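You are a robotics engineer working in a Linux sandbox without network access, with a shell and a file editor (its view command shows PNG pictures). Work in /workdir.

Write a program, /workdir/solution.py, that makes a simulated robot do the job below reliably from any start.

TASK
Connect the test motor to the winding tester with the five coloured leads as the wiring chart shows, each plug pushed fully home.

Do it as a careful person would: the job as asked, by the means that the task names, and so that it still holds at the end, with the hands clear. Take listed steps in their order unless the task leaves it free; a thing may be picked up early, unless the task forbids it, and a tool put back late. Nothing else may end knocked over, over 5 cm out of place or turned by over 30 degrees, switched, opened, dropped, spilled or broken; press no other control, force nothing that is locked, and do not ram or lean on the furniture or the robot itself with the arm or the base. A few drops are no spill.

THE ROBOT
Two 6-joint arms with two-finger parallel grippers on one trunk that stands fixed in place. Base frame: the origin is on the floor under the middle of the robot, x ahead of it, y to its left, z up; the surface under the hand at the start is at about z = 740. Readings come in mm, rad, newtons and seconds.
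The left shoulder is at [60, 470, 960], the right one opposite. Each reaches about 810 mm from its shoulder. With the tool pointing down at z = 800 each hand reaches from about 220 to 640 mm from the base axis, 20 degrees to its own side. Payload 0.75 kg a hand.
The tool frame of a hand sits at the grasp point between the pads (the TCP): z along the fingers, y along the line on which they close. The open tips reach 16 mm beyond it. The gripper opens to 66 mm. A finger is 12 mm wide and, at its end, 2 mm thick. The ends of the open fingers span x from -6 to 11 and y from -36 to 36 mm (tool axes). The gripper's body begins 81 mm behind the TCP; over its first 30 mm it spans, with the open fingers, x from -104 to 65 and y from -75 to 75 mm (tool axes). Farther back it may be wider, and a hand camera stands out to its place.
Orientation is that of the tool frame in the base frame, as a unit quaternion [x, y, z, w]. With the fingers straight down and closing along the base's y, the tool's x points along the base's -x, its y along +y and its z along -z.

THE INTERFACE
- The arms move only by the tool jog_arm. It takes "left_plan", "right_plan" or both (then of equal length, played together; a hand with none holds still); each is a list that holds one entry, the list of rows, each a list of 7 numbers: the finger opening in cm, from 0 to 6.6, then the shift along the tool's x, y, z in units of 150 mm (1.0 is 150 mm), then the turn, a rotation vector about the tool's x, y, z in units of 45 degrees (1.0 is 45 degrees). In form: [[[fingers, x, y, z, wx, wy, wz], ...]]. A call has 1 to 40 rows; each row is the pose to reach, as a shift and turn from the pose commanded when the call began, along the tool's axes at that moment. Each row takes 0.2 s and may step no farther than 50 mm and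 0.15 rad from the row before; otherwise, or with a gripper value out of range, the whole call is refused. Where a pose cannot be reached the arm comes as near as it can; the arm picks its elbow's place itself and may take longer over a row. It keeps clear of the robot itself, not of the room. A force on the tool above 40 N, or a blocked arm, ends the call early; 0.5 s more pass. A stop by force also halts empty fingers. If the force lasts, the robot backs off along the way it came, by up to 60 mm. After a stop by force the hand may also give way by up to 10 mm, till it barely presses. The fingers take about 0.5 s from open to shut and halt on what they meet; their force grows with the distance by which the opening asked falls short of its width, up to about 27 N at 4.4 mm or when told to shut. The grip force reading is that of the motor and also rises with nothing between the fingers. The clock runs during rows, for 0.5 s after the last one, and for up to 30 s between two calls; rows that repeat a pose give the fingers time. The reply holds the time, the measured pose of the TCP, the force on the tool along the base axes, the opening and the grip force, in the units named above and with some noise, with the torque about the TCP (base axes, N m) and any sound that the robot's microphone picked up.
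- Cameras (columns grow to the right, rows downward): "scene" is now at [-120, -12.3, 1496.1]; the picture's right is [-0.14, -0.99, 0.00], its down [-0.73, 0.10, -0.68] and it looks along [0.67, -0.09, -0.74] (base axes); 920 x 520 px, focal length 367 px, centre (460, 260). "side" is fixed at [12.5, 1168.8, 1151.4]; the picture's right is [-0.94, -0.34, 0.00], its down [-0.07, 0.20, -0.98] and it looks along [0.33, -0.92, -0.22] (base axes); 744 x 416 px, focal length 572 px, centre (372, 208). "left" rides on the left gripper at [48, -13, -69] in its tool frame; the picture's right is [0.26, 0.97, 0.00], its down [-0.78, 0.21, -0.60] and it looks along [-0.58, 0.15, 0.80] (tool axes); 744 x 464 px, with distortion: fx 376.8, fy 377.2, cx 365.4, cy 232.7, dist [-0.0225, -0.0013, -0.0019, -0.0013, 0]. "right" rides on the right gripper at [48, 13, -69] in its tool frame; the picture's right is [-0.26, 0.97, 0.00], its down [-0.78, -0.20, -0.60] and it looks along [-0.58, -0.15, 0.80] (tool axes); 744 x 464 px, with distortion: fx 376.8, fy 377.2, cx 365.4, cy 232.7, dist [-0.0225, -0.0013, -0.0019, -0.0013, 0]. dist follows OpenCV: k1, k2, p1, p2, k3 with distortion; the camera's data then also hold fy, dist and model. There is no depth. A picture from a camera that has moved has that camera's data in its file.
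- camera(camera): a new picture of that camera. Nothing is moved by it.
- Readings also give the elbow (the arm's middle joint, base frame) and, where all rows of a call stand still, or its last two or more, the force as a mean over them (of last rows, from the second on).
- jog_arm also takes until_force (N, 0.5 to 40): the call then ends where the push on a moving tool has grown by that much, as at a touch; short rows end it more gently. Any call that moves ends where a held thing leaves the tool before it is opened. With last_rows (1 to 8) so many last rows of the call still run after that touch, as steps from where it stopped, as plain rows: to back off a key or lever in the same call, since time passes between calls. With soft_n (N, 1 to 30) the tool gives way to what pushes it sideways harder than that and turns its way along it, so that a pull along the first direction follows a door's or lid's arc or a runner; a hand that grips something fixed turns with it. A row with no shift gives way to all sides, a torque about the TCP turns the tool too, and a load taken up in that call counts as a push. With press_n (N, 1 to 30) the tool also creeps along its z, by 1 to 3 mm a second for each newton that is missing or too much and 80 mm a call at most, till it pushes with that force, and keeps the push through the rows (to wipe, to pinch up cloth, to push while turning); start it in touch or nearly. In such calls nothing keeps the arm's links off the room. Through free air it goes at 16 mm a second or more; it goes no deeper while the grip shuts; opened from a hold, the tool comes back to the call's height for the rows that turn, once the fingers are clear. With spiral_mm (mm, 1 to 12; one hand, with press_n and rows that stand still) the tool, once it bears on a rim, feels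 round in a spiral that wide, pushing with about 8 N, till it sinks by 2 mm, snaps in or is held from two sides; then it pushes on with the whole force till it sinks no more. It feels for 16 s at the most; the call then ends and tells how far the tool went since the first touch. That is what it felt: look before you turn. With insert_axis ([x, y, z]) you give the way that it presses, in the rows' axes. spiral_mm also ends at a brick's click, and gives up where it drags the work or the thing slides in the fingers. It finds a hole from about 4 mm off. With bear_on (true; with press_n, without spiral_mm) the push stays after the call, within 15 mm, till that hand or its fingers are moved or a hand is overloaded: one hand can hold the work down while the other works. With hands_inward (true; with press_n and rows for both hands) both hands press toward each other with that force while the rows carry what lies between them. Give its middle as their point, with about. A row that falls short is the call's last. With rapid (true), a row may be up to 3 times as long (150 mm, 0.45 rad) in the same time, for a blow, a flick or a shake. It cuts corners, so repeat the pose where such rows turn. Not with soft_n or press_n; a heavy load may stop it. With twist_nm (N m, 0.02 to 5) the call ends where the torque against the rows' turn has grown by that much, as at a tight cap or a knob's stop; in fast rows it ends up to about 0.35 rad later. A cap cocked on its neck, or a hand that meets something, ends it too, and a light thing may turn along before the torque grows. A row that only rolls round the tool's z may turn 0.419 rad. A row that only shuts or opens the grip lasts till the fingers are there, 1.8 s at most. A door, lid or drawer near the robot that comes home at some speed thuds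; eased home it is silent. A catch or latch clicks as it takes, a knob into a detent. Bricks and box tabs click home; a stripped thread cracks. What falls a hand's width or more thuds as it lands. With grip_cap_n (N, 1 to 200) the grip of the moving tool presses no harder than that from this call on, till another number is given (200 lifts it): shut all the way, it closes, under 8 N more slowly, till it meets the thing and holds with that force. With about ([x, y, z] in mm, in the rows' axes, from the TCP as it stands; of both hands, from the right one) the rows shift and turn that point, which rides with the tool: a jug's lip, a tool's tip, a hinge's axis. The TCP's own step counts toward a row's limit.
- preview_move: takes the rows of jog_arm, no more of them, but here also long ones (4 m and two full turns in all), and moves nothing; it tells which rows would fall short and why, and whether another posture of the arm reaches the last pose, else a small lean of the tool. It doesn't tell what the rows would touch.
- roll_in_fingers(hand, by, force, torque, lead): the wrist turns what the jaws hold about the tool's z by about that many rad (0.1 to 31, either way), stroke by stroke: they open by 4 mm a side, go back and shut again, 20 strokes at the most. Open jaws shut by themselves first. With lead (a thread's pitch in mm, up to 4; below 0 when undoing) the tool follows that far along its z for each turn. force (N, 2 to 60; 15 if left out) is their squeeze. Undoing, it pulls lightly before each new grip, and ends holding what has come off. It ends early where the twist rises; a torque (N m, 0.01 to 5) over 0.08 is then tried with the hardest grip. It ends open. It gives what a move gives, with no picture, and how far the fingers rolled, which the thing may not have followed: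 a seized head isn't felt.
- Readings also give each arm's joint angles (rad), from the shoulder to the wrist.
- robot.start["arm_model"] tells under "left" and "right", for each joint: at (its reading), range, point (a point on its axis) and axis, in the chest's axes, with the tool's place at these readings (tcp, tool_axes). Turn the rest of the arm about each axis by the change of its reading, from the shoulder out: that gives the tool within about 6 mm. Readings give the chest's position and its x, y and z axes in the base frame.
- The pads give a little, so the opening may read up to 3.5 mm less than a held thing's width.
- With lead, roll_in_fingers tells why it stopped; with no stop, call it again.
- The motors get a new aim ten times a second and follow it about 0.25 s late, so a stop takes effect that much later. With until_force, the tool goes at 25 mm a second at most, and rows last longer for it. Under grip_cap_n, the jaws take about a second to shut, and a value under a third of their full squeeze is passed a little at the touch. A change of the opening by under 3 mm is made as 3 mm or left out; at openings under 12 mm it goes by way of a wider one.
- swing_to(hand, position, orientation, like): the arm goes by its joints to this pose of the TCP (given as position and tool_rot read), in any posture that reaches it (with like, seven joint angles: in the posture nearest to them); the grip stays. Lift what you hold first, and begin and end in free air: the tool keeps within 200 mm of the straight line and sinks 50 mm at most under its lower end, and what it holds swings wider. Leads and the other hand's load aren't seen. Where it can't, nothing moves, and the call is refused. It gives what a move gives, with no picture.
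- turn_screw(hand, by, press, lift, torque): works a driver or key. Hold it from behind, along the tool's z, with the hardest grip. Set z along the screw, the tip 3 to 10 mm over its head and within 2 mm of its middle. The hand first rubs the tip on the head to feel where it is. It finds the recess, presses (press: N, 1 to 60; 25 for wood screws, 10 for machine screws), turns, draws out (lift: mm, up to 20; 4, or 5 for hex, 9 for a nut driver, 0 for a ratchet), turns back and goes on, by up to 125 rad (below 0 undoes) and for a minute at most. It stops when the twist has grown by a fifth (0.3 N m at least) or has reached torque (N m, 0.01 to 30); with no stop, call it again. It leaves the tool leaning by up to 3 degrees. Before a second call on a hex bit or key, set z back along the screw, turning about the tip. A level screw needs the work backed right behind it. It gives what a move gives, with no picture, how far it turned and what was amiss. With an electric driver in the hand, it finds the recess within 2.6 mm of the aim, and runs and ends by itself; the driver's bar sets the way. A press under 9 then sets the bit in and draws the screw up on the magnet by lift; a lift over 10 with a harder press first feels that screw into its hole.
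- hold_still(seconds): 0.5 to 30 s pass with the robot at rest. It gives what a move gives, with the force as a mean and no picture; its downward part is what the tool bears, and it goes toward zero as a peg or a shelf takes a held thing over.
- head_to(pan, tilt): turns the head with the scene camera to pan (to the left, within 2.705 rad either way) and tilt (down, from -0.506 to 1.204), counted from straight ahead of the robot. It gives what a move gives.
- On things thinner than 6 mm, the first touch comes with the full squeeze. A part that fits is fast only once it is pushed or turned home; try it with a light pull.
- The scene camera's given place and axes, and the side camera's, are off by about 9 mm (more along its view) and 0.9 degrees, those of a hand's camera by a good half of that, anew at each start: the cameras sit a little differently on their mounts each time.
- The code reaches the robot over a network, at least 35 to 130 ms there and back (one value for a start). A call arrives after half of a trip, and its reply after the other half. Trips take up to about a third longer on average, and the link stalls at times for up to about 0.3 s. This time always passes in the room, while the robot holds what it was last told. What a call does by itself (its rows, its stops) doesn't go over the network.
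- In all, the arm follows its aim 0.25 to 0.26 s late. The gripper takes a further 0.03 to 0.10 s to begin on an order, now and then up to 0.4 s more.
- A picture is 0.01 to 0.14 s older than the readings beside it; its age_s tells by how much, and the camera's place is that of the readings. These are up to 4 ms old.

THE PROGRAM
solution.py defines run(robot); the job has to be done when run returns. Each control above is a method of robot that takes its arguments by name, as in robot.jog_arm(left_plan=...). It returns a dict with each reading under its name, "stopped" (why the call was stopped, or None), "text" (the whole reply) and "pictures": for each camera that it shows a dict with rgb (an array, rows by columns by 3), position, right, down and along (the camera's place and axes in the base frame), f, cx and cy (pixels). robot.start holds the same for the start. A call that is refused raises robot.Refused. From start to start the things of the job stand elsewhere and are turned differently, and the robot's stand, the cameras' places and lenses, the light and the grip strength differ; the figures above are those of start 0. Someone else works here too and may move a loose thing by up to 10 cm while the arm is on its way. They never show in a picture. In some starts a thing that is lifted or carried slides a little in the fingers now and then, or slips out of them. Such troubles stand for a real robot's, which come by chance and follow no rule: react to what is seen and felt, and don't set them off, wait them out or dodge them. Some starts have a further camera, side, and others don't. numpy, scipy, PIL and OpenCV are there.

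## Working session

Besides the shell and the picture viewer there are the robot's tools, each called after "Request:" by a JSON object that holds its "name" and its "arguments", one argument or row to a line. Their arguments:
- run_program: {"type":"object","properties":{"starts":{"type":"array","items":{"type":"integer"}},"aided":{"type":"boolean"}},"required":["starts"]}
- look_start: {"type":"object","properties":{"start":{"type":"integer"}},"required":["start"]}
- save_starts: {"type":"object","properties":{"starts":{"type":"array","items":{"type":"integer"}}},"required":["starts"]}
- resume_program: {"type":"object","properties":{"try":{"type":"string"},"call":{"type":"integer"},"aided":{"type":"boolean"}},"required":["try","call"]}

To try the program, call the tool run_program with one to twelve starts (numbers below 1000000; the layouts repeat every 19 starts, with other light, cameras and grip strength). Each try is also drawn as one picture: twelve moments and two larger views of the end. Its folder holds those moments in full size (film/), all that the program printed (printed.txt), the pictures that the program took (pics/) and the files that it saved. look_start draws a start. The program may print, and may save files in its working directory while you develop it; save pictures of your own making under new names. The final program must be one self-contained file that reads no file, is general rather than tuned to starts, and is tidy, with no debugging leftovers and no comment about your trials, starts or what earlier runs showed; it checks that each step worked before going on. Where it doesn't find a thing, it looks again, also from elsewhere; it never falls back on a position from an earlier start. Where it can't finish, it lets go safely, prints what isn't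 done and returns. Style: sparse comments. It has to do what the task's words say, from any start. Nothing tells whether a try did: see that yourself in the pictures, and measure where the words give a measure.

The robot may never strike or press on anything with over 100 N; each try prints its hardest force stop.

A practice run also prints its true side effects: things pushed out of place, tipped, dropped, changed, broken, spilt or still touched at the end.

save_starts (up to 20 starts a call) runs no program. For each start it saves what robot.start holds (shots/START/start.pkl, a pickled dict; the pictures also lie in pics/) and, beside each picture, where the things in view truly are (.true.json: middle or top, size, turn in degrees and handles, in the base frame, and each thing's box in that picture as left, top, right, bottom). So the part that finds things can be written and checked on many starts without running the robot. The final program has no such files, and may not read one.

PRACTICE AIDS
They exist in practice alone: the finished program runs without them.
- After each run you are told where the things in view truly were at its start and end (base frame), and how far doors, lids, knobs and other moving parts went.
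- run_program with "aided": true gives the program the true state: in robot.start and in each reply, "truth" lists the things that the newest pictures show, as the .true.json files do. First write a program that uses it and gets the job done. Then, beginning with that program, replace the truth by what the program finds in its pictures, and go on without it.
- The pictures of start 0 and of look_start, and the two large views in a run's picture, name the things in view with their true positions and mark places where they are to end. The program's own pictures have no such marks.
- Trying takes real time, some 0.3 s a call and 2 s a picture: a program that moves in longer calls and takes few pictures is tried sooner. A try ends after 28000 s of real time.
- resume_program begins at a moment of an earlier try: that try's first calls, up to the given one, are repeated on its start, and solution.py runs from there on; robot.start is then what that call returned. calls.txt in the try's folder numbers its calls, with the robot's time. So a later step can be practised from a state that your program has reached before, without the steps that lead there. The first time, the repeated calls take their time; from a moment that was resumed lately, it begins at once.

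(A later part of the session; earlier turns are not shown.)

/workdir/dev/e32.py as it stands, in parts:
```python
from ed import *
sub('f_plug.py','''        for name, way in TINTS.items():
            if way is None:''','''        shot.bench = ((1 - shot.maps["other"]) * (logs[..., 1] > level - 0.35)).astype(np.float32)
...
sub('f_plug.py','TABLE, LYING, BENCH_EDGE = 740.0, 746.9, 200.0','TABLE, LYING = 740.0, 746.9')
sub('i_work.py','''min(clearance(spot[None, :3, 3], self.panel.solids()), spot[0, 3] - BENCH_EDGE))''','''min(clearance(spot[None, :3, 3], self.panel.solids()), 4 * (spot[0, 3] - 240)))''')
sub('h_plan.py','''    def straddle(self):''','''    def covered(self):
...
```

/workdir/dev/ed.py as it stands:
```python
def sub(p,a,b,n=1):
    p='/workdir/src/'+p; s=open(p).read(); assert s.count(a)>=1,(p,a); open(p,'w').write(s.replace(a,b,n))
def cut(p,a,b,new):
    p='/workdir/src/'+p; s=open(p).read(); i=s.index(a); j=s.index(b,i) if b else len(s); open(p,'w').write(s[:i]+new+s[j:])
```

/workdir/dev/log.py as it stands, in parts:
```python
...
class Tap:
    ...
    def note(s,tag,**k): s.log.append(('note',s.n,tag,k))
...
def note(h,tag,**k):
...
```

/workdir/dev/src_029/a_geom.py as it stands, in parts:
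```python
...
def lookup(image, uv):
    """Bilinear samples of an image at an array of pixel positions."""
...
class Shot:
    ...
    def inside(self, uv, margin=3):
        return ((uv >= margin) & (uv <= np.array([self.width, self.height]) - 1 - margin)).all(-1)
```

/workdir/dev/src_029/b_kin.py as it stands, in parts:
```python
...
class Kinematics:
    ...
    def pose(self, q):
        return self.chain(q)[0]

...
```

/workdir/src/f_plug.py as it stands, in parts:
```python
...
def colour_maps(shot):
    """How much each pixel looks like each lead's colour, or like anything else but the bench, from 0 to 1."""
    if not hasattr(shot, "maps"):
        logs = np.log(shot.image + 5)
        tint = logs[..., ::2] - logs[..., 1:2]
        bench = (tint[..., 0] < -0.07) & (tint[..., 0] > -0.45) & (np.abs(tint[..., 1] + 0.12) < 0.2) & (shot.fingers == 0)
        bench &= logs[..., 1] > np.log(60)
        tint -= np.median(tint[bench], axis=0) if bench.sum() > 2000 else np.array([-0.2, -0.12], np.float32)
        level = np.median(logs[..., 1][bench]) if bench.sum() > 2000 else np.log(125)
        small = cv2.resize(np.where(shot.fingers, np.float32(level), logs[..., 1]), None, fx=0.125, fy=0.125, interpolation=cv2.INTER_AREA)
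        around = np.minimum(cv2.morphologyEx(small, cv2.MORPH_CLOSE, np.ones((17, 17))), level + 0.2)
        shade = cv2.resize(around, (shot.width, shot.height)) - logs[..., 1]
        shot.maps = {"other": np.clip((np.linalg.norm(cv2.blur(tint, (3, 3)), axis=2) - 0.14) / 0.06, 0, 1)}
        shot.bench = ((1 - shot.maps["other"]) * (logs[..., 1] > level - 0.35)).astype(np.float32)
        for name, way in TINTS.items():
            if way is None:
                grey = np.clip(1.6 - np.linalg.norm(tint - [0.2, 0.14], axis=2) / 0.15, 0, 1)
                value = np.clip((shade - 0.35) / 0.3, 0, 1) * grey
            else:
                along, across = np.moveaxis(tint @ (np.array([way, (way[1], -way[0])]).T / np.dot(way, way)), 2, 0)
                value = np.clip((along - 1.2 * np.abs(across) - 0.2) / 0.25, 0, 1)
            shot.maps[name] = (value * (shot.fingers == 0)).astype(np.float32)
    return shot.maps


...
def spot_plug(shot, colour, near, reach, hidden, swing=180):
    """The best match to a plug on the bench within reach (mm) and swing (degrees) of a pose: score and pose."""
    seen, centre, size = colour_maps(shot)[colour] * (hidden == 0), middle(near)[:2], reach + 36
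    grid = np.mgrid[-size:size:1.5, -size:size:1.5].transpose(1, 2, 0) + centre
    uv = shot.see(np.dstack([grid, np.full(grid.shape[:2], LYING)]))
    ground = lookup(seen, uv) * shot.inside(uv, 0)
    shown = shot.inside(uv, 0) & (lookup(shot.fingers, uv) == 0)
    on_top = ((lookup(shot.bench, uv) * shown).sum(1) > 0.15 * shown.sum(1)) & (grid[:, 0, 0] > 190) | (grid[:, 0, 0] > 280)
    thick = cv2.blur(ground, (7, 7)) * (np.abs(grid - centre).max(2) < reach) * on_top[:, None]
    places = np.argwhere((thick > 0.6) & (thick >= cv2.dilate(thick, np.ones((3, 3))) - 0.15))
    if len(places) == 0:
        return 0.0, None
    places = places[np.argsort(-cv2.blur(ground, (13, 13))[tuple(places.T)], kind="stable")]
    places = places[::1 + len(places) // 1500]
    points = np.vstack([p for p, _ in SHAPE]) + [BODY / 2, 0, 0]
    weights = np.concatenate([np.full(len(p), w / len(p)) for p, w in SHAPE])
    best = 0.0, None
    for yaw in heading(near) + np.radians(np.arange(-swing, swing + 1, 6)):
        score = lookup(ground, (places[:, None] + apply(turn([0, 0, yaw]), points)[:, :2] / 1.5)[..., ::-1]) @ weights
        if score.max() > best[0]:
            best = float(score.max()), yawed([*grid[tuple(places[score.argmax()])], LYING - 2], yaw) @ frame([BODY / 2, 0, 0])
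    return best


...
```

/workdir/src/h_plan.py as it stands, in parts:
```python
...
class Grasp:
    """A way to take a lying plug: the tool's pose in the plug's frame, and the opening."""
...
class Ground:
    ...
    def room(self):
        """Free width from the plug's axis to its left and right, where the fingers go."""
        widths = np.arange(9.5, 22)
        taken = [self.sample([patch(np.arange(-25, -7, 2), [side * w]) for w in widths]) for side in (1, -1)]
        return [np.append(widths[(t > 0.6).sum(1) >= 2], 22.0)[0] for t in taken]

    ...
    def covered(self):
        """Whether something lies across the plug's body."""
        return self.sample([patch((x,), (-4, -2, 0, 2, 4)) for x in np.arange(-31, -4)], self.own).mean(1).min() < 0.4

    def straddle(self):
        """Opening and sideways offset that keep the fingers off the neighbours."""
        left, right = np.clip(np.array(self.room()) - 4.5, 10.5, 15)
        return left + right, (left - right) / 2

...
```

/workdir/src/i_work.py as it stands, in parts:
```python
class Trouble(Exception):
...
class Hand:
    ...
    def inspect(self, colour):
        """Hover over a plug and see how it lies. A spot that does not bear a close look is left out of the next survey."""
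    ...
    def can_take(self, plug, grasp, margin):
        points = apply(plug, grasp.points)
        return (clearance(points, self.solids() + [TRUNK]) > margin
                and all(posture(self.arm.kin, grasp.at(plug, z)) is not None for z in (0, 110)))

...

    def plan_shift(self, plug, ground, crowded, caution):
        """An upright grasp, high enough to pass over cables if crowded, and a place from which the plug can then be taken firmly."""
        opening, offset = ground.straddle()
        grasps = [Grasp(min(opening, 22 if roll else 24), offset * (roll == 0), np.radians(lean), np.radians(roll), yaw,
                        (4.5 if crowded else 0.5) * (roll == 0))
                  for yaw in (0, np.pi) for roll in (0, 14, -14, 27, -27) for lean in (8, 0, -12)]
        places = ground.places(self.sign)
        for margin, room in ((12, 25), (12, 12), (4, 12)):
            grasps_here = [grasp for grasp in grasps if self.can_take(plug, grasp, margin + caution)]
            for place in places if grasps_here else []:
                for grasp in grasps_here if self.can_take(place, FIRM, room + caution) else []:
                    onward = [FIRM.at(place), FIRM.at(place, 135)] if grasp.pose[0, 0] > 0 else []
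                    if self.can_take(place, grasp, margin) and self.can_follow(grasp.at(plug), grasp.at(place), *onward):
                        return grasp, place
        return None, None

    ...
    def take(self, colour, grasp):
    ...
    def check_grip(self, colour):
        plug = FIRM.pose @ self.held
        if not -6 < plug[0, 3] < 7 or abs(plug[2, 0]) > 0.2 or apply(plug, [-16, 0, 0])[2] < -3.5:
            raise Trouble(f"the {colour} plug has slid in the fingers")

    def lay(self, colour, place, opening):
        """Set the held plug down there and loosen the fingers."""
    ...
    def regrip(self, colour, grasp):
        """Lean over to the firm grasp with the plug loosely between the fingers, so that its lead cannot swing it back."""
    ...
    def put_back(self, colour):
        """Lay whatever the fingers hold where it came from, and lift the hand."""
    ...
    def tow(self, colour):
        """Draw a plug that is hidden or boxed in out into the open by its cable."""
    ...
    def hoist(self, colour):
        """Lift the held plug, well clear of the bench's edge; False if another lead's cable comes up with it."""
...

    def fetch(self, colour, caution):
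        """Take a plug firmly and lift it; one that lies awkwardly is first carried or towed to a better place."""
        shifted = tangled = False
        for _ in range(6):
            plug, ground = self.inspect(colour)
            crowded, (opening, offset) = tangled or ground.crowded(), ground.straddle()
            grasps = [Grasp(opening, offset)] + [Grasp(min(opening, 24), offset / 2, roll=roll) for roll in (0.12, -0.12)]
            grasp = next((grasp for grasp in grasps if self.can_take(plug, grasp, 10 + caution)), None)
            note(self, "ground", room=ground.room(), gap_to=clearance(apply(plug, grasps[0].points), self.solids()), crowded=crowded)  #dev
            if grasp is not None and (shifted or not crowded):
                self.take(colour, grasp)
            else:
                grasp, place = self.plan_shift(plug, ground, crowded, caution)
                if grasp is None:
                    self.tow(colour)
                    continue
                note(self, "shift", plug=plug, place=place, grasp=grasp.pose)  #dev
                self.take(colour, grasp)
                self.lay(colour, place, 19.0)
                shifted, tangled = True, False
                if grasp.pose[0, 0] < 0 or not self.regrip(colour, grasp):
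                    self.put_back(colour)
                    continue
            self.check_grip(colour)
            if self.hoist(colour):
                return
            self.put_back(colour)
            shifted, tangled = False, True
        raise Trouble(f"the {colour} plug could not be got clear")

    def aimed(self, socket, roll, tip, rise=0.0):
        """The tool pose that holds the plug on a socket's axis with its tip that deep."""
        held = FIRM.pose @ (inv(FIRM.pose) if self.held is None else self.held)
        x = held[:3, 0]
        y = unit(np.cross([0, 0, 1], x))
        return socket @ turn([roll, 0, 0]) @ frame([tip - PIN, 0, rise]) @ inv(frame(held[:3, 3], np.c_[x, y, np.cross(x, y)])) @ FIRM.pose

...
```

```bash
cd /workdir/dev; cat > e33.py <<'EOF'
from ed import *
sub('f_plug.py','''        shot.bench = ((1 - shot.maps["other"]) * (logs[..., 1] > level - 0.35)).astype(np.float32)
''','')
sub('f_plug.py','''    shown = shot.inside(uv, 0) & (lookup(shot.fingers, uv) == 0)
    on_top = ((lookup(shot.bench, uv) * shown).sum(1) > 0.15 * shown.sum(1)) & (grid[:, 0, 0] > 190) | (grid[:, 0, 0] > 280)
    thick = cv2.blur(ground, (7, 7)) * (np.abs(grid - centre).max(2) < reach) * on_top[:, None]
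''','''    nearest = 258 if colour == "black" else 195  # the gap in front of the bench looks black, too
    thick = cv2.blur(ground, (7, 7)) * (np.abs(grid - centre).max(2) < reach) * (grid[..., 0] > nearest)
''')
cut('i_work.py','    def fetch(','    def aimed(','''    def shift(self, colour, grasp, place):
        """Carry a plug to a better place; True if it could be taken firmly there at once."""
        note(self, "shift", plug=self.lying[colour], place=place, grasp=grasp.pose)  #dev
        self.take(colour, grasp)
        self.lay(colour, place, 19.0)
        return grasp.pose[0, 0] > 0 and self.regrip(colour, grasp)

    def fetch(self, colour, caution):
        """Take a plug firmly and lift it; one that lies awkwardly is first carried or towed to a better place."""
        shifted, tangled, tows = False, False, 0
        for _ in range(8):
            plug, ground = self.inspect(colour)
            crowded = tangled or ground.crowded()
            grasp = self.plan_take(plug, ground, caution) if shifted or not crowded else None
            note(self, "ground", room=ground.room(), covered=ground.covered(), crowded=crowded)  #dev
            grasp, place = (grasp, None) if grasp else self.plan_shift(plug, ground, crowded, caution)
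            if grasp is None or ground.covered() and tows < 2:
                self.tow(colour)
                tows += 1
                continue
            if place is None:
                self.take(colour, grasp)
            shifted, tangled = True, False
            if place is None or self.shift(colour, grasp, place):
                self.check_grip(colour)
                if self.hoist(colour):
                    return
                shifted, tangled = False, True
            self.put_back(colour)
        raise Trouble(f"the {colour} plug could not be got clear")

''')
sub('i_work.py','''    def plan_shift(''','''    def plan_take(self, plug, ground, caution):
        """The firm grasp, rolled a little if that makes room, or None."""
        opening, offset = ground.straddle()
        grasps = [Grasp(opening, offset)] + [Grasp(min(opening, 24), offset / 2, roll=roll) for roll in (0.12, -0.12)]
        return next((grasp for grasp in grasps if self.can_take(plug, grasp, 10 + caution)), None)

    def plan_shift(''')
EOF
python e33.py; cd ..; python build.py dev
```

```text
(no output)
```

Request:
{"name": "run_program", "arguments": {
  "starts": [35,40,32,47,48,49,50,51,52,53,54,55]
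}}

```text
start 35: the program ran to its end; ended at 846 s after 771 calls; force stops 0; side effects: none; picture: runs/032_start35/film.png
truly, at the start (base frame, mm): red test lead middle [459.0, -30.0, 743.0]; red plug middle [471.0, 291.0, 747.0], turned -1.0 degrees; red plug middle [456.0, -351.0, 747.0], turned 2.0 degrees; yellow test lead middle [279.0, -81.0, 743.0]; yellow plug middle [278.0, 240.0, 747.0], turned 0.0 degrees; yellow plug middle [279.0, -401.0, 747.0], turned 0.0 degrees; blue test lead middle [484.0, -113.0, 743.0]; blue plug middle [446.0, 206.0, 747.0], turned 6.0 degrees; blue plug middle [525.0, -430.0, 747.0], turned 7.0 degrees; black test lead middle [491.0, -123.0, 745.0]; black plug middle [490.0, 181.0, 747.0], turned 22.0 degrees; black plug middle [480.0, -431.0, 747.0], turned 13.0 degrees; green test lead middle [340.0, -105.0, 743.0]; green plug middle [321.0, 215.0, 747.0], turned 4.0 degrees; green plug middle [360.0, -425.0, 747.0], turned 4.0 degrees; winding tester middle [621.0, 10.0, 802.0], turned -84.0 degrees
truly, at the end (base frame, mm): red test lead middle [371.0, -46.0, 757.0]; red plug middle [514.0, 80.0, 782.0], turned -84.0 degrees; red plug middle [529.0, -214.0, 782.0], turned 90.0 degrees; yellow test lead middle [364.0, -99.0, 757.0]; yellow plug middle [518.0, 40.0, 782.0], turned -84.0 degrees; yellow plug middle [530.0, -174.0, 782.0], turned 90.0 degrees; blue test lead middle [388.0, -127.0, 756.0]; blue plug middle [522.0, 1.0, 782.0], turned -85.0 degrees; blue plug middle [529.0, -294.0, 782.0], turned 90.0 degrees; black test lead middle [393.0, -138.0, 755.0]; black plug middle [526.0, -39.0, 782.0], turned -85.0 degrees; black plug middle [529.0, -334.0, 782.0], turned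 89.0 degrees; green test lead middle [373.0, -129.0, 758.0]; green plug middle [529.0, -79.0, 782.0], turned -85.0 degrees; green plug middle [529.0, -254.0, 782.0], turned 89.0 degrees; thumb nut middle [355.0, 400.0, 747.0], turned -90.0 degrees
W: the blue plug has slid in the fingers
L3: the blue plug has slid in the fingers
All ten plugs are home.

start 40: the program ran to its end; ended at 695 s after 627 calls; force stops 0; side effects: none; picture: runs/032_start40/film.png
truly, at the start (base frame, mm): red test lead middle [362.0, 147.0, 743.0]; red plug middle [343.0, 467.0, 747.0], turned 3.0 degrees; red plug middle [382.0, -173.0, 747.0], turned 3.0 degrees; yellow test lead middle [257.0, -1.0, 743.0]; yellow plug middle [257.0, 320.0, 747.0], turned 0.0 degrees; yellow plug middle [257.0, -321.0, 747.0], turned 0.0 degrees; blue test lead middle [437.0, 100.0, 743.0]; blue plug middle [429.0, 420.0, 747.0], turned 1.0 degrees; blue plug middle [445.0, -221.0, 747.0], turned 1.0 degrees; black test lead middle [483.0, 4.0, 743.0]; black plug middle [500.0, 324.0, 747.0], turned -3.0 degrees; black plug middle [465.0, -316.0, 747.0], turned -3.0 degrees; green test lead middle [318.0, 110.0, 743.0]; green plug middle [306.0, 430.0, 747.0], turned 2.0 degrees; green plug middle [329.0, -211.0, 747.0], turned 2.0 degrees; test motor middle [629.0, -145.0, 810.0], turned -97.0 degrees
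truly, at the end (base frame, mm): red test lead middle [380.0, 83.0, 756.0]; red plug middle [531.0, 255.0, 782.0], turned -85.0 degrees; red plug middle [530.0, -92.0, 782.0], turned 83.0 degrees; yellow test lead middle [375.0, 82.0, 757.0]; yellow plug middle [534.0, 215.0, 782.0], turned -85.0 degrees; yellow plug middle [535.0, -52.0, 782.0], turned 83.0 degrees; blue test lead middle [392.0, 29.0, 760.0]; blue plug middle [538.0, 175.0, 782.0], turned -85.0 degrees; blue plug middle [519.0, -171.0, 782.0], turned -97.0 degrees; black test lead middle [394.0, -46.0, 755.0]; black plug middle [542.0, 136.0, 782.0], turned -85.0 degrees; black plug middle [515.0, -211.0, 782.0], turned 83.0 degrees; green test lead middle [382.0, 30.0, 758.0]; green plug middle [545.0, 96.0, 782.0], turned -85.0 degrees; green plug middle [525.0, -131.0, 782.0], turned 83.0 degrees; thumb nut middle [355.0, 550.0, 747.0], turned -90.0 degrees
All ten plugs are home.

start 32: the program ran to its end; ended at 739 s after 657 calls; force stops 0; side effects: none; picture: runs/032_start32/film.png
truly, at the start (base frame, mm): red test lead middle [381.0, 83.0, 744.0]; red plug middle [373.0, 403.0, 747.0], turned 0.0 degrees; red plug middle [391.0, -237.0, 747.0], turned 2.0 degrees; yellow test lead middle [269.0, 78.0, 743.0]; yellow plug middle [272.0, 399.0, 747.0], turned -1.0 degrees; yellow plug middle [266.0, -242.0, 747.0], turned -1.0 degrees; blue test lead middle [369.0, 202.0, 743.0]; blue plug middle [421.0, 518.0, 747.0], turned -11.0 degrees; blue plug middle [311.0, -112.0, 747.0], turned -11.0 degrees; black test lead middle [485.0, 112.0, 743.0]; black plug middle [477.0, 433.0, 747.0], turned 1.0 degrees; black plug middle [493.0, -208.0, 747.0],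 turned 1.0 degrees; green test lead middle [347.0, 167.0, 743.0]; green plug middle [326.0, 483.0, 747.0], turned 5.0 degrees; green plug middle [364.0, -149.0, 747.0], turned 0.0 degrees; test motor middle [635.0, -62.0, 810.0], turned -95.0 degrees
truly, at the end (base frame, mm): red test lead middle [387.0, 129.0, 759.0]; red plug middle [535.0, 305.0, 782.0], turned 97.0 degrees; red plug middle [534.0, -13.0, 782.0], turned 85.0 degrees; yellow test lead middle [376.0, 134.0, 757.0]; yellow plug middle [539.0, 266.0, 782.0], turned -85.0 degrees; yellow plug middle [538.0, 27.0, 782.0], turned 85.0 degrees; blue test lead middle [390.0, 98.0, 757.0]; blue plug middle [543.0, 226.0, 782.0], turned -85.0 degrees; blue plug middle [527.0, -92.0, 782.0], turned 85.0 degrees; black test lead middle [395.0, 39.0, 754.0]; black plug middle [546.0, 186.0, 782.0], turned -85.0 degrees; black plug middle [524.0, -132.0, 782.0], turned 85.0 degrees; green test lead middle [392.0, 100.0, 759.0]; green plug middle [550.0, 146.0, 782.0], turned -85.0 degrees; green plug middle [531.0, -53.0, 782.0], turned 85.0 degrees; varnish pot middle [390.0, -575.0, 767.0], turned -90.0 degrees
PE: the arm was stopped
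All ten plugs are home.

start 47: the program ran to its end; ended at 644 s after 607 calls; force stops 0; side effects: none; picture: runs/032_start47/film.png
truly, at the start (base frame, mm): red test lead middle [380.0, 67.0, 743.0]; red plug middle [377.0, 387.0, 747.0], turned 0.0 degrees; red plug middle [401.0, -253.0, 749.0], turned 9.0 degrees; yellow test lead middle [279.0, -29.0, 743.0]; yellow plug middle [297.0, 291.0, 747.0], turned -3.0 degrees; yellow plug middle [261.0, -349.0, 747.0], turned -3.0 degrees; blue test lead middle [413.0, -66.0, 743.0]; blue plug middle [411.0, 254.0, 747.0], turned 0.0 degrees; blue plug middle [415.0, -387.0, 747.0], turned 0.0 degrees; black test lead middle [481.0, -48.0, 743.0]; black plug middle [473.0, 272.0, 747.0], turned 1.0 degrees; black plug middle [489.0, -369.0, 747.0], turned 1.0 degrees; green test lead middle [362.0, -62.0, 743.0]; green plug middle [355.0, 258.0, 747.0], turned 1.0 degrees; green plug middle [370.0, -383.0, 747.0], turned 2.0 degrees; winding tester middle [621.0, 149.0, 802.0], turned -96.0 degrees
truly, at the end (base frame, mm): red test lead middle [386.0, 57.0, 755.0]; red plug middle [531.0, 240.0, 782.0], turned -96.0 degrees; red plug middle [524.0, -85.0, 782.0], turned 93.0 degrees; yellow test lead middle [370.0, 60.0, 756.0]; yellow plug middle [527.0, 200.0, 782.0], turned -96.0 degrees; yellow plug middle [522.0, -45.0, 782.0], turned 93.0 degrees; blue test lead middle [375.0, 13.0, 757.0]; blue plug middle [522.0, 160.0, 782.0], turned -97.0 degrees; blue plug middle [528.0, -165.0, 782.0], turned 93.0 degrees; black test lead middle [387.0, -53.0, 754.0]; black plug middle [518.0, 120.0, 782.0], turned -96.0 degrees; black plug middle [529.0, -205.0, 782.0],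 turned 93.0 degrees; green test lead middle [360.0, 3.0, 756.0]; green plug middle [514.0, 81.0, 782.0], turned 84.0 degrees; green plug middle [526.0, -125.0, 782.0], turned 93.0 degrees; thumb nut middle [355.0, 500.0, 747.0], turned -90.0 degrees
All ten plugs are home.

start 48: the program ran to its end; ended at 688 s after 619 calls; force stops 0; side effects: none; picture: runs/032_start48/film.png
truly, at the start (base frame, mm): red test lead middle [468.0, 85.0, 743.0]; red plug middle [508.0, 401.0, 747.0], turned -10.0 degrees; red plug middle [457.0, -235.0, 747.0], turned -1.0 degrees; yellow test lead middle [292.0, -60.0, 744.0]; yellow plug middle [372.0, 246.0, 748.0], turned -25.0 degrees; yellow plug middle [283.0, -379.0, 747.0], turned 1.0 degrees; blue test lead middle [352.0, 62.0, 743.0]; blue plug middle [342.0, 382.0, 747.0], turned 2.0 degrees; blue plug middle [362.0, -258.0, 747.0], turned 2.0 degrees; black test lead middle [498.0, -42.0, 744.0]; black plug middle [467.0, 276.0, 747.0], turned 2.0 degrees; black plug middle [535.0, -360.0, 747.0], turned 6.0 degrees; green test lead middle [284.0, 66.0, 743.0]; green plug middle [264.0, 381.0, 747.0], turned 2.0 degrees; green plug middle [306.0, -251.0, 747.0], turned 5.0 degrees; winding tester middle [629.0, 126.0, 802.0], turned -96.0 degrees
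truly, at the end (base frame, mm): red test lead middle [411.0, 59.0, 755.0]; red plug middle [540.0, 217.0, 782.0], turned -97.0 degrees; red plug middle [542.0, -145.0, 782.0], turned 86.0 degrees; yellow test lead middle [387.0, 24.0, 755.0]; yellow plug middle [535.0, 177.0, 782.0], turned -97.0 degrees; yellow plug middle [545.0, -105.0, 782.0], turned 87.0 degrees; blue test lead middle [388.0, -42.0, 758.0]; blue plug middle [530.0, 137.0, 782.0], turned -96.0 degrees; blue plug middle [538.0, -224.0, 782.0], turned 86.0 degrees; black test lead middle [406.0, -57.0, 755.0]; black plug middle [526.0, 97.0, 782.0], turned -97.0 degrees; black plug middle [535.0, -265.0, 782.0], turned 87.0 degrees; green test lead middle [372.0, -44.0, 755.0]; green plug middle [521.0, 58.0, 782.0], turned -97.0 degrees; green plug middle [540.0, -185.0, 782.0], turned 86.0 degrees; thumb nut middle [355.0, 500.0, 747.0], turned -90.0 degrees
All ten plugs are home.

start 49: the program ran to its end; ended at 926 s after 892 calls; force stops 0; side effects: none; picture: runs/032_start49/film.png
truly, at the start (base frame, mm): red test lead middle [378.0, 31.0, 743.0]; red plug middle [367.0, 352.0, 747.0], turned 2.0 degrees; red plug middle [389.0, -289.0, 747.0], turned 2.0 degrees; yellow test lead middle [346.0, -89.0, 743.0]; yellow plug middle [301.0, 229.0, 747.0], turned 8.0 degrees; yellow plug middle [391.0, -406.0, 747.0], turned 8.0 degrees; blue test lead middle [440.0, -33.0, 743.0]; blue plug middle [437.0, 287.0, 747.0], turned 0.0 degrees; blue plug middle [442.0, -354.0, 747.0], turned 0.0 degrees; black test lead middle [479.0, -75.0, 743.0]; black plug middle [474.0, 245.0, 747.0], turned 1.0 degrees; black plug middle [484.0, -396.0, 747.0], turned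 1.0 degrees; green test lead middle [296.0, 7.0, 743.0]; green plug middle [264.0, 326.0, 747.0], turned 6.0 degrees; green plug middle [327.0, -312.0, 747.0], turned 6.0 degrees; winding tester middle [618.0, 86.0, 802.0], turned -87.0 degrees
truly, at the end (base frame, mm): red test lead middle [365.0, -12.0, 756.0]; red plug middle [515.0, 161.0, 782.0], turned -87.0 degrees; red plug middle [512.0, -196.0, 782.0], turned 84.0 degrees; yellow test lead middle [360.0, -22.0, 756.0]; yellow plug middle [517.0, 121.0, 782.0], turned -87.0 degrees; yellow plug middle [517.0, -156.0, 782.0], turned 84.0 degrees; blue test lead middle [382.0, -88.0, 758.0]; blue plug middle [519.0, 81.0, 782.0], turned -87.0 degrees; blue plug middle [503.0, -275.0, 782.0], turned 85.0 degrees; black test lead middle [391.0, -103.0, 758.0]; black plug middle [521.0, 41.0, 782.0], turned -88.0 degrees; black plug middle [499.0, -315.0, 782.0], turned 84.0 degrees; green test lead middle [363.0, -71.0, 761.0]; green plug middle [523.0, 1.0, 782.0], turned -87.0 degrees; green plug middle [508.0, -236.0, 782.0], turned 84.0 degrees; thumb nut middle [355.0, 450.0, 747.0], turned -90.0 degrees
T: the black plug has slid in the fingers
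W: the blue plug has slid in the fingers
All ten plugs are home.

start 50: the program ran to its end; ended at 830 s after 778 calls; force stops 0; side effects: none; picture: runs/032_start50/film.png
truly, at the start (base frame, mm): red test lead middle [398.0, -108.0, 743.0]; red plug middle [367.0, 210.0, 747.0], turned 18.0 degrees; red plug middle [399.0, -429.0, 747.0], turned 1.0 degrees; yellow test lead middle [355.0, 20.0, 743.0]; yellow plug middle [415.0, 334.0, 747.0], turned -10.0 degrees; yellow plug middle [303.0, -296.0, 747.0], turned -9.0 degrees; blue test lead middle [374.0, 34.0, 744.0]; blue plug middle [309.0, 346.0, 747.0], turned 10.0 degrees; blue plug middle [430.0, -281.0, 747.0], turned 12.0 degrees; black test lead middle [486.0, -2.0, 743.0]; black plug middle [503.0, 318.0, 747.0], turned -3.0 degrees; black plug middle [469.0, -322.0, 747.0], turned -3.0 degrees; green test lead middle [342.0, 11.0, 744.0]; green plug middle [373.0, 322.0, 747.0], turned -17.0 degrees; green plug middle [361.0, -306.0, 747.0], turned -1.0 degrees; winding tester middle [613.0, 101.0, 802.0], turned -80.0 degrees
truly, at the end (base frame, mm): red test lead middle [362.0, -4.0, 755.0]; red plug middle [502.0, 163.0, 782.0], turned -80.0 degrees; red plug middle [520.0, -127.0, 782.0], turned 84.0 degrees; yellow test lead middle [353.0, 14.0, 758.0]; yellow plug middle [508.0, 123.0, 782.0], turned -80.0 degrees; yellow plug middle [524.0, -87.0, 782.0], turned 84.0 degrees; blue test lead middle [364.0, -24.0, 756.0]; blue plug middle [515.0, 84.0, 782.0], turned -80.0 degrees; blue plug middle [511.0, -206.0, 782.0], turned 84.0 degrees; black test lead middle [377.0, -85.0, 759.0]; black plug middle [522.0, 44.0, 782.0], turned -80.0 degrees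; black plug middle [508.0, -246.0, 782.0], turned -95.0 degrees; green test lead middle [370.0, -40.0, 758.0]; green plug middle [529.0, 5.0, 782.0], turned -80.0 degrees; green plug middle [516.0, -167.0, 782.0], turned 84.0 degrees; thumb nut middle [355.0, 450.0, 747.0], turned -90.0 degrees
PTC: the black plug has slid in the fingers
PTC: the black plug has slid in the fingers
All ten plugs are home.

start 51: the program ran to its end; ended at 728 s after 699 calls; force stops 0; side effects: none; picture: runs/032_start51/film.png
truly, at the start (base frame, mm): red test lead middle [381.0, 83.0, 744.0]; red plug middle [373.0, 403.0, 747.0], turned 0.0 degrees; red plug middle [391.0, -237.0, 747.0], turned 2.0 degrees; yellow test lead middle [269.0, 78.0, 743.0]; yellow plug middle [272.0, 399.0, 747.0], turned -1.0 degrees; yellow plug middle [266.0, -242.0, 747.0], turned -1.0 degrees; blue test lead middle [369.0, 202.0, 743.0]; blue plug middle [421.0, 518.0, 747.0], turned -11.0 degrees; blue plug middle [311.0, -112.0, 747.0], turned -11.0 degrees; black test lead middle [485.0, 112.0, 743.0]; black plug middle [477.0, 433.0, 747.0], turned 1.0 degrees; black plug middle [493.0, -208.0, 747.0], turned 1.0 degrees; green test lead middle [347.0, 167.0, 743.0]; green plug middle [326.0, 483.0, 747.0], turned 5.0 degrees; green plug middle [364.0, -149.0, 747.0], turned 0.0 degrees; test motor middle [635.0, -62.0, 810.0], turned -95.0 degrees
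truly, at the end (base frame, mm): red test lead middle [388.0, 122.0, 756.0]; red plug middle [535.0, 305.0, 782.0], turned -84.0 degrees; red plug middle [534.0, -13.0, 782.0], turned 85.0 degrees; yellow test lead middle [375.0, 133.0, 758.0]; yellow plug middle [539.0, 266.0, 782.0], turned -87.0 degrees; yellow plug middle [537.0, 27.0, 782.0], turned 85.0 degrees; blue test lead middle [390.0, 98.0, 758.0]; blue plug middle [543.0, 226.0, 782.0], turned -85.0 degrees; blue plug middle [527.0, -92.0, 782.0], turned 84.0 degrees; black test lead middle [389.0, 64.0, 756.0]; black plug middle [545.0, 186.0, 782.0], turned -85.0 degrees; black plug middle [524.0, -132.0, 782.0], turned 85.0 degrees; green test lead middle [394.0, 101.0, 759.0]; green plug middle [550.0, 146.0, 782.0], turned -85.0 degrees; green plug middle [531.0, -53.0, 782.0], turned 85.0 degrees; varnish pot middle [390.0, -575.0, 767.0], turned -90.0 degrees
L2: the yellow plug has slid in the fingers
PTC: the black plug has slid in the fingers
All ten plugs are home.

start 52: the program ran to its end; ended at 913 s after 870 calls; force stops 0; side effects: none; picture: runs/032_start52/film.png
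truly, at the start (base frame, mm): red test lead middle [399.0, 58.0, 743.0]; red plug middle [348.0, 374.0, 747.0], turned 9.0 degrees; red plug middle [454.0, -257.0, 747.0], turned 3.0 degrees; yellow test lead middle [288.0, 29.0, 743.0]; yellow plug middle [282.0, 344.0, 747.0], turned 0.0 degrees; yellow plug middle [312.0, -286.0, 747.0], turned 6.0 degrees; blue test lead middle [432.0, -99.0, 744.0]; blue plug middle [427.0, 218.0, 747.0], turned 1.0 degrees; blue plug middle [436.0, -416.0, 747.0], turned 1.0 degrees; black test lead middle [494.0, -75.0, 743.0]; black plug middle [517.0, 244.0, 747.0], turned -4.0 degrees; black plug middle [472.0, -395.0, 747.0], turned -4.0 degrees; green test lead middle [296.0, -38.0, 745.0]; green plug middle [335.0, 277.0, 747.0], turned -3.0 degrees; green plug middle [266.0, -355.0, 747.0], turned -4.0 degrees; test motor middle [625.0, -250.0, 810.0], turned -99.0 degrees
truly, at the end (base frame, mm): red test lead middle [396.0, 2.0, 755.0]; red plug middle [551.0, 150.0, 782.0], turned -99.0 degrees; red plug middle [528.0, -195.0, 782.0], turned 81.0 degrees; yellow test lead middle [384.0, 7.0, 757.0]; yellow plug middle [545.0, 111.0, 782.0], turned -99.0 degrees; yellow plug middle [534.0, -155.0, 782.0], turned 81.0 degrees; blue test lead middle [386.0, -97.0, 755.0]; blue plug middle [539.0, 71.0, 782.0], turned -99.0 degrees; blue plug middle [516.0, -274.0, 782.0], turned 81.0 degrees; black test lead middle [387.0, -120.0, 756.0]; black plug middle [533.0, 32.0, 782.0], turned -99.0 degrees; black plug middle [510.0, -314.0, 782.0], turned 82.0 degrees; green test lead middle [365.0, -89.0, 758.0]; green plug middle [527.0, -8.0, 782.0], turned -99.0 degrees; green plug middle [522.0, -234.0, 782.0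], turned 81.0 degrees; thumb nut middle [355.0, 450.0, 747.0], turned -90.0 degrees
L2: the yellow plug has slid in the fingers
PTC: the black plug has slid in the fingers
PTC: the black plug lies too close to a box
PTC: the black plug has slid in the fingers
All ten plugs are home.

start 53: the program ran to its end; ended at 930 s after 856 calls; force stops 0; side effects: none; picture: runs/032_start53/film.png
truly, at the start (base frame, mm): red test lead middle [377.0, 11.0, 743.0]; red plug middle [372.0, 331.0, 747.0], turned 1.0 degrees; red plug middle [382.0, -309.0, 747.0], turned 1.0 degrees; yellow test lead middle [274.0, 71.0, 743.0]; yellow plug middle [257.0, 390.0, 747.0], turned 3.0 degrees; yellow plug middle [291.0, -250.0, 747.0], turned 3.0 degrees; blue test lead middle [388.0, 102.0, 744.0]; blue plug middle [421.0, 418.0, 747.0], turned -5.0 degrees; blue plug middle [364.0, -213.0, 747.0], turned 8.0 degrees; black test lead middle [505.0, 48.0, 743.0]; black plug middle [523.0, 368.0, 747.0], turned -3.0 degrees; black plug middle [486.0, -272.0, 747.0], turned -3.0 degrees; green test lead middle [310.0, -34.0, 743.0]; green plug middle [312.0, 286.0, 747.0], turned 0.0 degrees; green plug middle [307.0, -355.0, 747.0], turned 0.0 degrees; test motor middle [608.0, -149.0, 810.0], turned -87.0 degrees
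truly, at the end (base frame, mm): red test lead middle [382.0, 45.0, 756.0]; red plug middle [539.0, 239.0, 782.0], turned -88.0 degrees; red plug middle [501.0, -115.0, 782.0], turned 93.0 degrees; yellow test lead middle [367.0, 43.0, 758.0]; yellow plug middle [540.0, 199.0, 782.0], turned -88.0 degrees; yellow plug middle [499.0, -75.0, 782.0], turned 93.0 degrees; blue test lead middle [383.0, -3.0, 758.0]; blue plug middle [542.0, 159.0, 782.0], turned -88.0 degrees; blue plug middle [505.0, -194.0, 782.0], turned 93.0 degrees; black test lead middle [384.0, -34.0, 756.0]; black plug middle [543.0, 119.0, 782.0], turned -89.0 degrees; black plug middle [507.0, -234.0, 782.0], turned 94.0 degrees; green test lead middle [375.0, -27.0, 760.0]; green plug middle [544.0, 79.0, 782.0], turned -89.0 degrees; green plug middle [503.0, -155.0, 782.0], turned 93.0 degrees; thumb nut middle [355.0, 500.0, 747.0], turned -90.0 degrees
PTC: the black plug has slid in the fingers
All ten plugs are home.

start 54: the program ran to its end; ended at 842 s after 739 calls; force stops 0; side effects: none; picture: runs/032_start54/film.png
truly, at the start (base frame, mm): red test lead middle [459.0, -30.0, 743.0]; red plug middle [471.0, 291.0, 747.0], turned -1.0 degrees; red plug middle [456.0, -351.0, 747.0], turned 2.0 degrees; yellow test lead middle [279.0, -81.0, 743.0]; yellow plug middle [278.0, 240.0, 747.0], turned 0.0 degrees; yellow plug middle [279.0, -401.0, 747.0], turned 0.0 degrees; blue test lead middle [484.0, -113.0, 743.0]; blue plug middle [446.0, 206.0, 747.0], turned 6.0 degrees; blue plug middle [525.0, -430.0, 747.0], turned 7.0 degrees; black test lead middle [491.0, -123.0, 745.0]; black plug middle [490.0, 181.0, 747.0], turned 22.0 degrees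; black plug middle [480.0, -431.0, 747.0], turned 13.0 degrees; green test lead middle [340.0, -105.0, 743.0]; green plug middle [321.0, 215.0, 747.0], turned 4.0 degrees; green plug middle [360.0, -425.0, 747.0], turned 4.0 degrees; winding tester middle [621.0, 10.0, 802.0], turned -84.0 degrees
truly, at the end (base frame, mm): red test lead middle [373.0, -45.0, 757.0]; red plug middle [514.0, 80.0, 782.0], turned -85.0 degrees; red plug middle [529.0, -214.0, 782.0], turned 90.0 degrees; yellow test lead middle [364.0, -100.0, 757.0]; yellow plug middle [518.0, 40.0, 782.0], turned -84.0 degrees; yellow plug middle [530.0, -174.0, 782.0], turned 90.0 degrees; blue test lead middle [384.0, -134.0, 756.0]; blue plug middle [522.0, 1.0, 782.0], turned -85.0 degrees; blue plug middle [529.0, -294.0, 782.0], turned 89.0 degrees; black test lead middle [392.0, -139.0, 755.0]; black plug middle [526.0, -39.0, 782.0], turned -85.0 degrees; black plug middle [529.0, -334.0, 782.0], turned 90.0 degrees; green test lead middle [373.0, -129.0, 757.0]; green plug middle [530.0, -79.0, 782.0], turned -85.0 degrees; green plug middle [529.0, -254.0, 782.0], turned 90.0 degrees; thumb nut middle [355.0, 400.0, 747.0], turned -90.0 degrees
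All ten plugs are home.

start 55: the program ran to its end; ended at 980 s after 921 calls; force stops 0; side effects: none; picture: runs/032_start55/film.png
truly, at the start (base frame, mm): red test lead middle [327.0, 69.0, 743.0]; red plug middle [294.0, 386.0, 747.0], turned 6.0 degrees; red plug middle [366.0, -247.0, 747.0], turned 8.0 degrees; yellow test lead middle [268.0, -22.0, 743.0]; yellow plug middle [277.0, 299.0, 747.0], turned -2.0 degrees; yellow plug middle [260.0, -342.0, 747.0], turned -2.0 degrees; blue test lead middle [432.0, 51.0, 743.0]; blue plug middle [447.0, 369.0, 747.0], turned -16.0 degrees; blue plug middle [439.0, -270.0, 747.0], turned -1.0 degrees; black test lead middle [478.0, -67.0, 743.0]; black plug middle [458.0, 241.0, 747.0], turned 19.0 degrees; black plug middle [460.0, -381.0, 747.0], turned 1.0 degrees; green test lead middle [323.0, 15.0, 744.0]; green plug middle [353.0, 332.0, 747.0], turned 1.0 degrees; green plug middle [310.0, -304.0, 747.0], turned -5.0 degrees; winding tester middle [610.0, 159.0, 802.0], turned -84.0 degrees
truly, at the end (base frame, mm): red test lead middle [354.0, 34.0, 756.0]; red plug middle [502.0, 228.0, 782.0], turned -84.0 degrees; red plug middle [494.0, -134.0, 782.0], turned 91.0 degrees; yellow test lead middle [346.0, 16.0, 757.0]; yellow plug middle [506.0, 188.0, 782.0], turned -84.0 degrees; yellow plug middle [494.0, -94.0, 782.0], turned 91.0 degrees; blue test lead middle [365.0, -13.0, 756.0]; blue plug middle [511.0, 149.0, 782.0], turned -84.0 degrees; blue plug middle [496.0, -214.0, 782.0], turned 91.0 degrees; black test lead middle [364.0, -83.0, 755.0]; black plug middle [515.0, 109.0, 782.0], turned -84.0 degrees; black plug middle [496.0, -254.0, 782.0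], turned 91.0 degrees; green test lead middle [355.0, -15.0, 758.0]; green plug middle [519.0, 69.0, 782.0], turned -84.0 degrees; green plug middle [495.0, -174.0, 782.0], turned 91.0 degrees; thumb nut middle [355.0, 500.0, 747.0], turned -90.0 degrees
L3: the blue plug has slid in the fingers
L3: the blue plug has slid in the fingers
W: the blue plug has slid in the fingers
L3: the blue plug has slid in the fingers
L3: the blue plug has slid in the fingers
L3: the blue plug has slid in the fingers
L3: the blue plug has slid in the fingers
L3: the blue plug has slid in the fingers
L3: the blue plug has slid in the fingers
L3: the blue plug has slid in the fingers
All ten plugs are home.
```

```bash
cd /workdir && cp -r src dev/src_032 && ls && wc -l src/* && python dev/brief.py 032 | head -150
```

```text
build.py
dev
mont.py
pics
runs
shots
solution.py
src
start0
view
   96 src/a_geom.py
   46 src/b_kin.py
  112 src/c_arm.py
   97 src/d_edges.py
   51 src/e_hand.py
  138 src/f_plug.py
   99 src/g_panel.py
  141 src/h_plan.py
  398 src/i_work.py
  171 src/j_insert.py
  185 src/z_run.py
 1534 total
== 032_start32
22 l black>T way{None:2}
96 r yellow>V way{None:2}
99 r yellow>V |4 SNAP F11 lag62 n7 out-0.09
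161 l yellow>L2 way{None:2}
215 l green>E way{None:2}
274 r green>PE <thud stopped in row 4 (right hand): the held thing@290> <290 r trouble the arm was stopped>
294 r green>PE way{None:2,red:1.5}
299 l blue>L3 way{None:2}
351 r blue>W way{None:2}
402 r red>U way{None:2}
462 r green>PE way{None:2}
All ten plugs are home.
== 032_start35
25 r red>U way{None:2,black:1.5}
95 r blue>W way{None:2}
98 r blue>W shift@100 <126 r trouble the blue plug has slid in the fingers>
135 r blue>W way{None:2}
265 l yellow>L2 way{None:2}
323 r yellow>V way{None:2}
381 l green>E way{None:2}
384 l green>E |8 bias[-0. 0.5 0.7] |12 SNAP F11 lag69 n9 out-0.15
475 l black>T shift@477 |4 SNAP F13 lag70 n10 out-0.16
551 l blue>L3 room[22. 13.5] shift@553 crept[13.5 1.8 -3.6] <579 l trouble the blue plug has slid in the fingers>
587 l blue>L3 way{None:2}
644 l red>L1 way{None:2}
699 r green>PE way{None:2}
All ten plugs are home.
== 032_start40
24 l black>T way{None:2}
91 l blue>L3 way{None:2}
149 l yellow>L2 way{None:2}
199 r yellow>V way{None:2}
254 l green>E way{None:2}
311 l red>L1 way{None:2}
364 r green>PE way{None:2}
422 r red>U way{None:2}
All ten plugs are home.
== 032_start47
26 l black>T way{None:2}
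86 r blue>W way{None:2}
138 l blue>L3 way{None:2}
189 r yellow>V way{None:2}
242 l yellow>L2 way{None:2}
293 r green>PE way{None:2}
473 r black>PTC way{None:2}
530 l red>L1 way{None:2}
All ten plugs are home.
== 032_start48
29 r red>U way{None:2}
89 l green>E way{None:2}
150 r green>PE way{None:2}
199 r yellow>V way{None:2}
249 l yellow>L2 way{None:2,blue:np.float64(1.5)}
252 l blue>L3 way{None:2}
364 l red>L1 way{None:2}
466 l black>T MISS@468 way{yellow:2}
All ten plugs are home.
== 032_start49
30 l black>T way{None:2}
33 l black>T shift@35 crept[13.5 6.6 -12.1] room[12.5 22.]C held x3.3 z-5.5 p7 g14.8 <73 l trouble the black plug has slid in the fingers>
85 l blue>L3 way{None:2}
88 l blue>L3 held x1.3 z-1.2 p6 g14.6 |4 SNAP F9 lag36 n7 out-0.16
140 l black>T shift@142 |4 |9 bias[-0. 0. 0.2] |8 bias[0. 0. -2.] |8 bias[0. 0. 2.] |10 SNAP F11 lag48 n8 out-0.03
279 l green>E way{None:2}
348 r yellow>V way{None:2}
408 l yellow>L2 way{None:2}
413 l yellow>L2 held x0.4 z-3.4 p6 g14.6 |8 SNAP F9 lag31 n7 out0.14
471 l red>L1 way{None:2}
474 l red>L1 held x0.3 z-3.3 p6 g14.8 |9 SNAP F9 lag28 n8 out-0.00
601 r blue>W shift@603 crept[7.3 -2.1 -0.7] <629 r trouble the blue plug has slid in the fingers>
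637 r blue>W way{None:2}
716 r green>PE way{None:2}
All ten plugs are home.
== 032_start50
24 l black>T way{None:2}
98 r yellow>V way{None:2}
219 r black>PTC shift@221 crept[9. -2.4 -3.3] <248 r trouble the black plug has slid in the fingers>
260 r black>PTC shift@262 crept[19.7 -8.6 -3.5] shift@287 crept[11.5 -0.7 -1.6] <313 r trouble the black plug has slid in the fingers>
322 l green>E way{None:2}
327 l green>E held x1.5 z-3.0 p3 g14.4 |5 SNAP F11 lag57 n8 out-0.72
381 l blue>L3 way{None:2}
459 r green>PE way{None:2}
522 r red>U way{None:2}
582 l red>L1 room[22. 14.5] held x-0.0 z-3.4 p2 g14.4 |4 SNAP F9 lag32 n8 out-0.08
633 l yellow>L2 way{None:2}
636 l yellow>L2 held x1.1 z-3.0 p4 g14.4 |9 SNAP F9 lag35 n7 out-0.30
696 r black>PTC way{None:2}
771 r blue>W out1.07
All ten plugs are home.
== 032_start51
24 l black>T way{None:2}
107 r yellow>V way{None:2}
110 r yellow>V |4 SNAP F11 lag63 n11 out0.16
173 l yellow>L2 way{None:2}
176 l yellow>L2 held x1.1 z-3.5 p-1 g14.3 <191 l trouble the yellow plug has slid in the fingers>
200 l yellow>L2 way{None:2}
259 l green>E way{None:2}
378 r black>PTC shift@380 crept[11.4 -0.3 2.4] <405 r trouble the black plug has slid in the fingers>
414 r black>PTC way{None:2}
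464 l blue>L3 way{None:2}
571 r red>U way{None:2}
All ten plugs are home.
== 032_start52
30 l black>T way{None:2}
101 l blue>L3 way{None:2}
162 l green>E way{None:2}
227 r yellow>V way{None:2}
289 l yellow>L2 way{None:2}
294 l yellow>L2 held x-0.0 z-4.2 p-3 g14.6 <309 l trouble the yellow plug has slid in the fingers>
317 l yellow>L2 way{None:2}
374 l red>L1 way{None:2}
488 r black>PTC way{None:2}
491 r black>PTC shift@493 shift@524 MISS@547 held x2.9 z-4.9 p3 g14.1 <568 r trouble the black plug has slid in the fingers>
577 r black>PTC way{None:2}
580 r black>PTC shift@582 shift@612 <615 r trouble the black plug lies too close to a box>
619 r blue>W way{None:2}
673 r green>PE way{None:2}
678 r green>PE held x1.9 z-2.6 p1 g14.4 |5 SNAP F9 lag27 n7 out0.25
734 r black>PTC shift@736 crept[10.4 -3.9 -6.2] <763 r trouble the black plug has slid in the fingers>
All ten plugs are home.
== 032_start53
26 l black>T way{None:2}
105 l yellow>L2 way{None:2}
156 r yellow>V way{None:2}
279 r green>PE way{None:2}
383 l red>L1 way{None:2}
433 l blue>L3 way{None:2}
547 r black>PTC <551 r tow black plug [417. -75. 748.] -47> <554 r tow black plug [398. -79. 748.] -47> <556 r tow black plug [398. -79. 748.] -47> room[9.5 22.]C <580 r tow black plug [312. -45. 747.] -51> <583 r tow black plug [294. -52. 747.] -51> <585 r tow black plug [296. -51. 747.] -45> MISS@616 MISS@630 MISS@644 MISS@658 room[22. 22.]C <674 r tow black plug [405. -69. 745.] -43> <677 r tow black plug [388. -75. 745.] -43> <679 r tow black plug [384. -71. 745.] -43> room[22. 9.5]C shift@706 <732 r trouble the black plug has slid in the fingers>
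740 r black>PTC way{None:2}
All ten plugs are home.
== 032_start54
29 r red>U way{None:2,black:1.5}
92 r blue>W way{None:2}
240 l yellow>L2 way{None:2}
303 r yellow>V way{None:2}
362 l green>E way{None:2}
365 l green>E |4 SNAP F11 lag71 n7 out-0.20
418 l black>T shift@420 crept[11.3 0.2 -9.6] shift@449 |4 SNAP F19 lag72 n16 out-0.30
609 l red>L1 way{None:2}
663 r green>PE way{None:2}
717 l yellow>L2 out1.16
All ten plugs are home.
== 032_start55
26 l black>T way{None:2}
97 l blue>L3 way{None:2}
100 l blue>L3 held x0.6 z-4.7 p3 g14.5 <116 l trouble the blue plug has slid in the fingers>
125 l blue>L3 way{None:2}
128 l blue>L3 held x1.8 z-3.9 p-0 g14.5 <141 l trouble the blue plug has slid in the fingers>
150 r yellow>V way{None:2}
```

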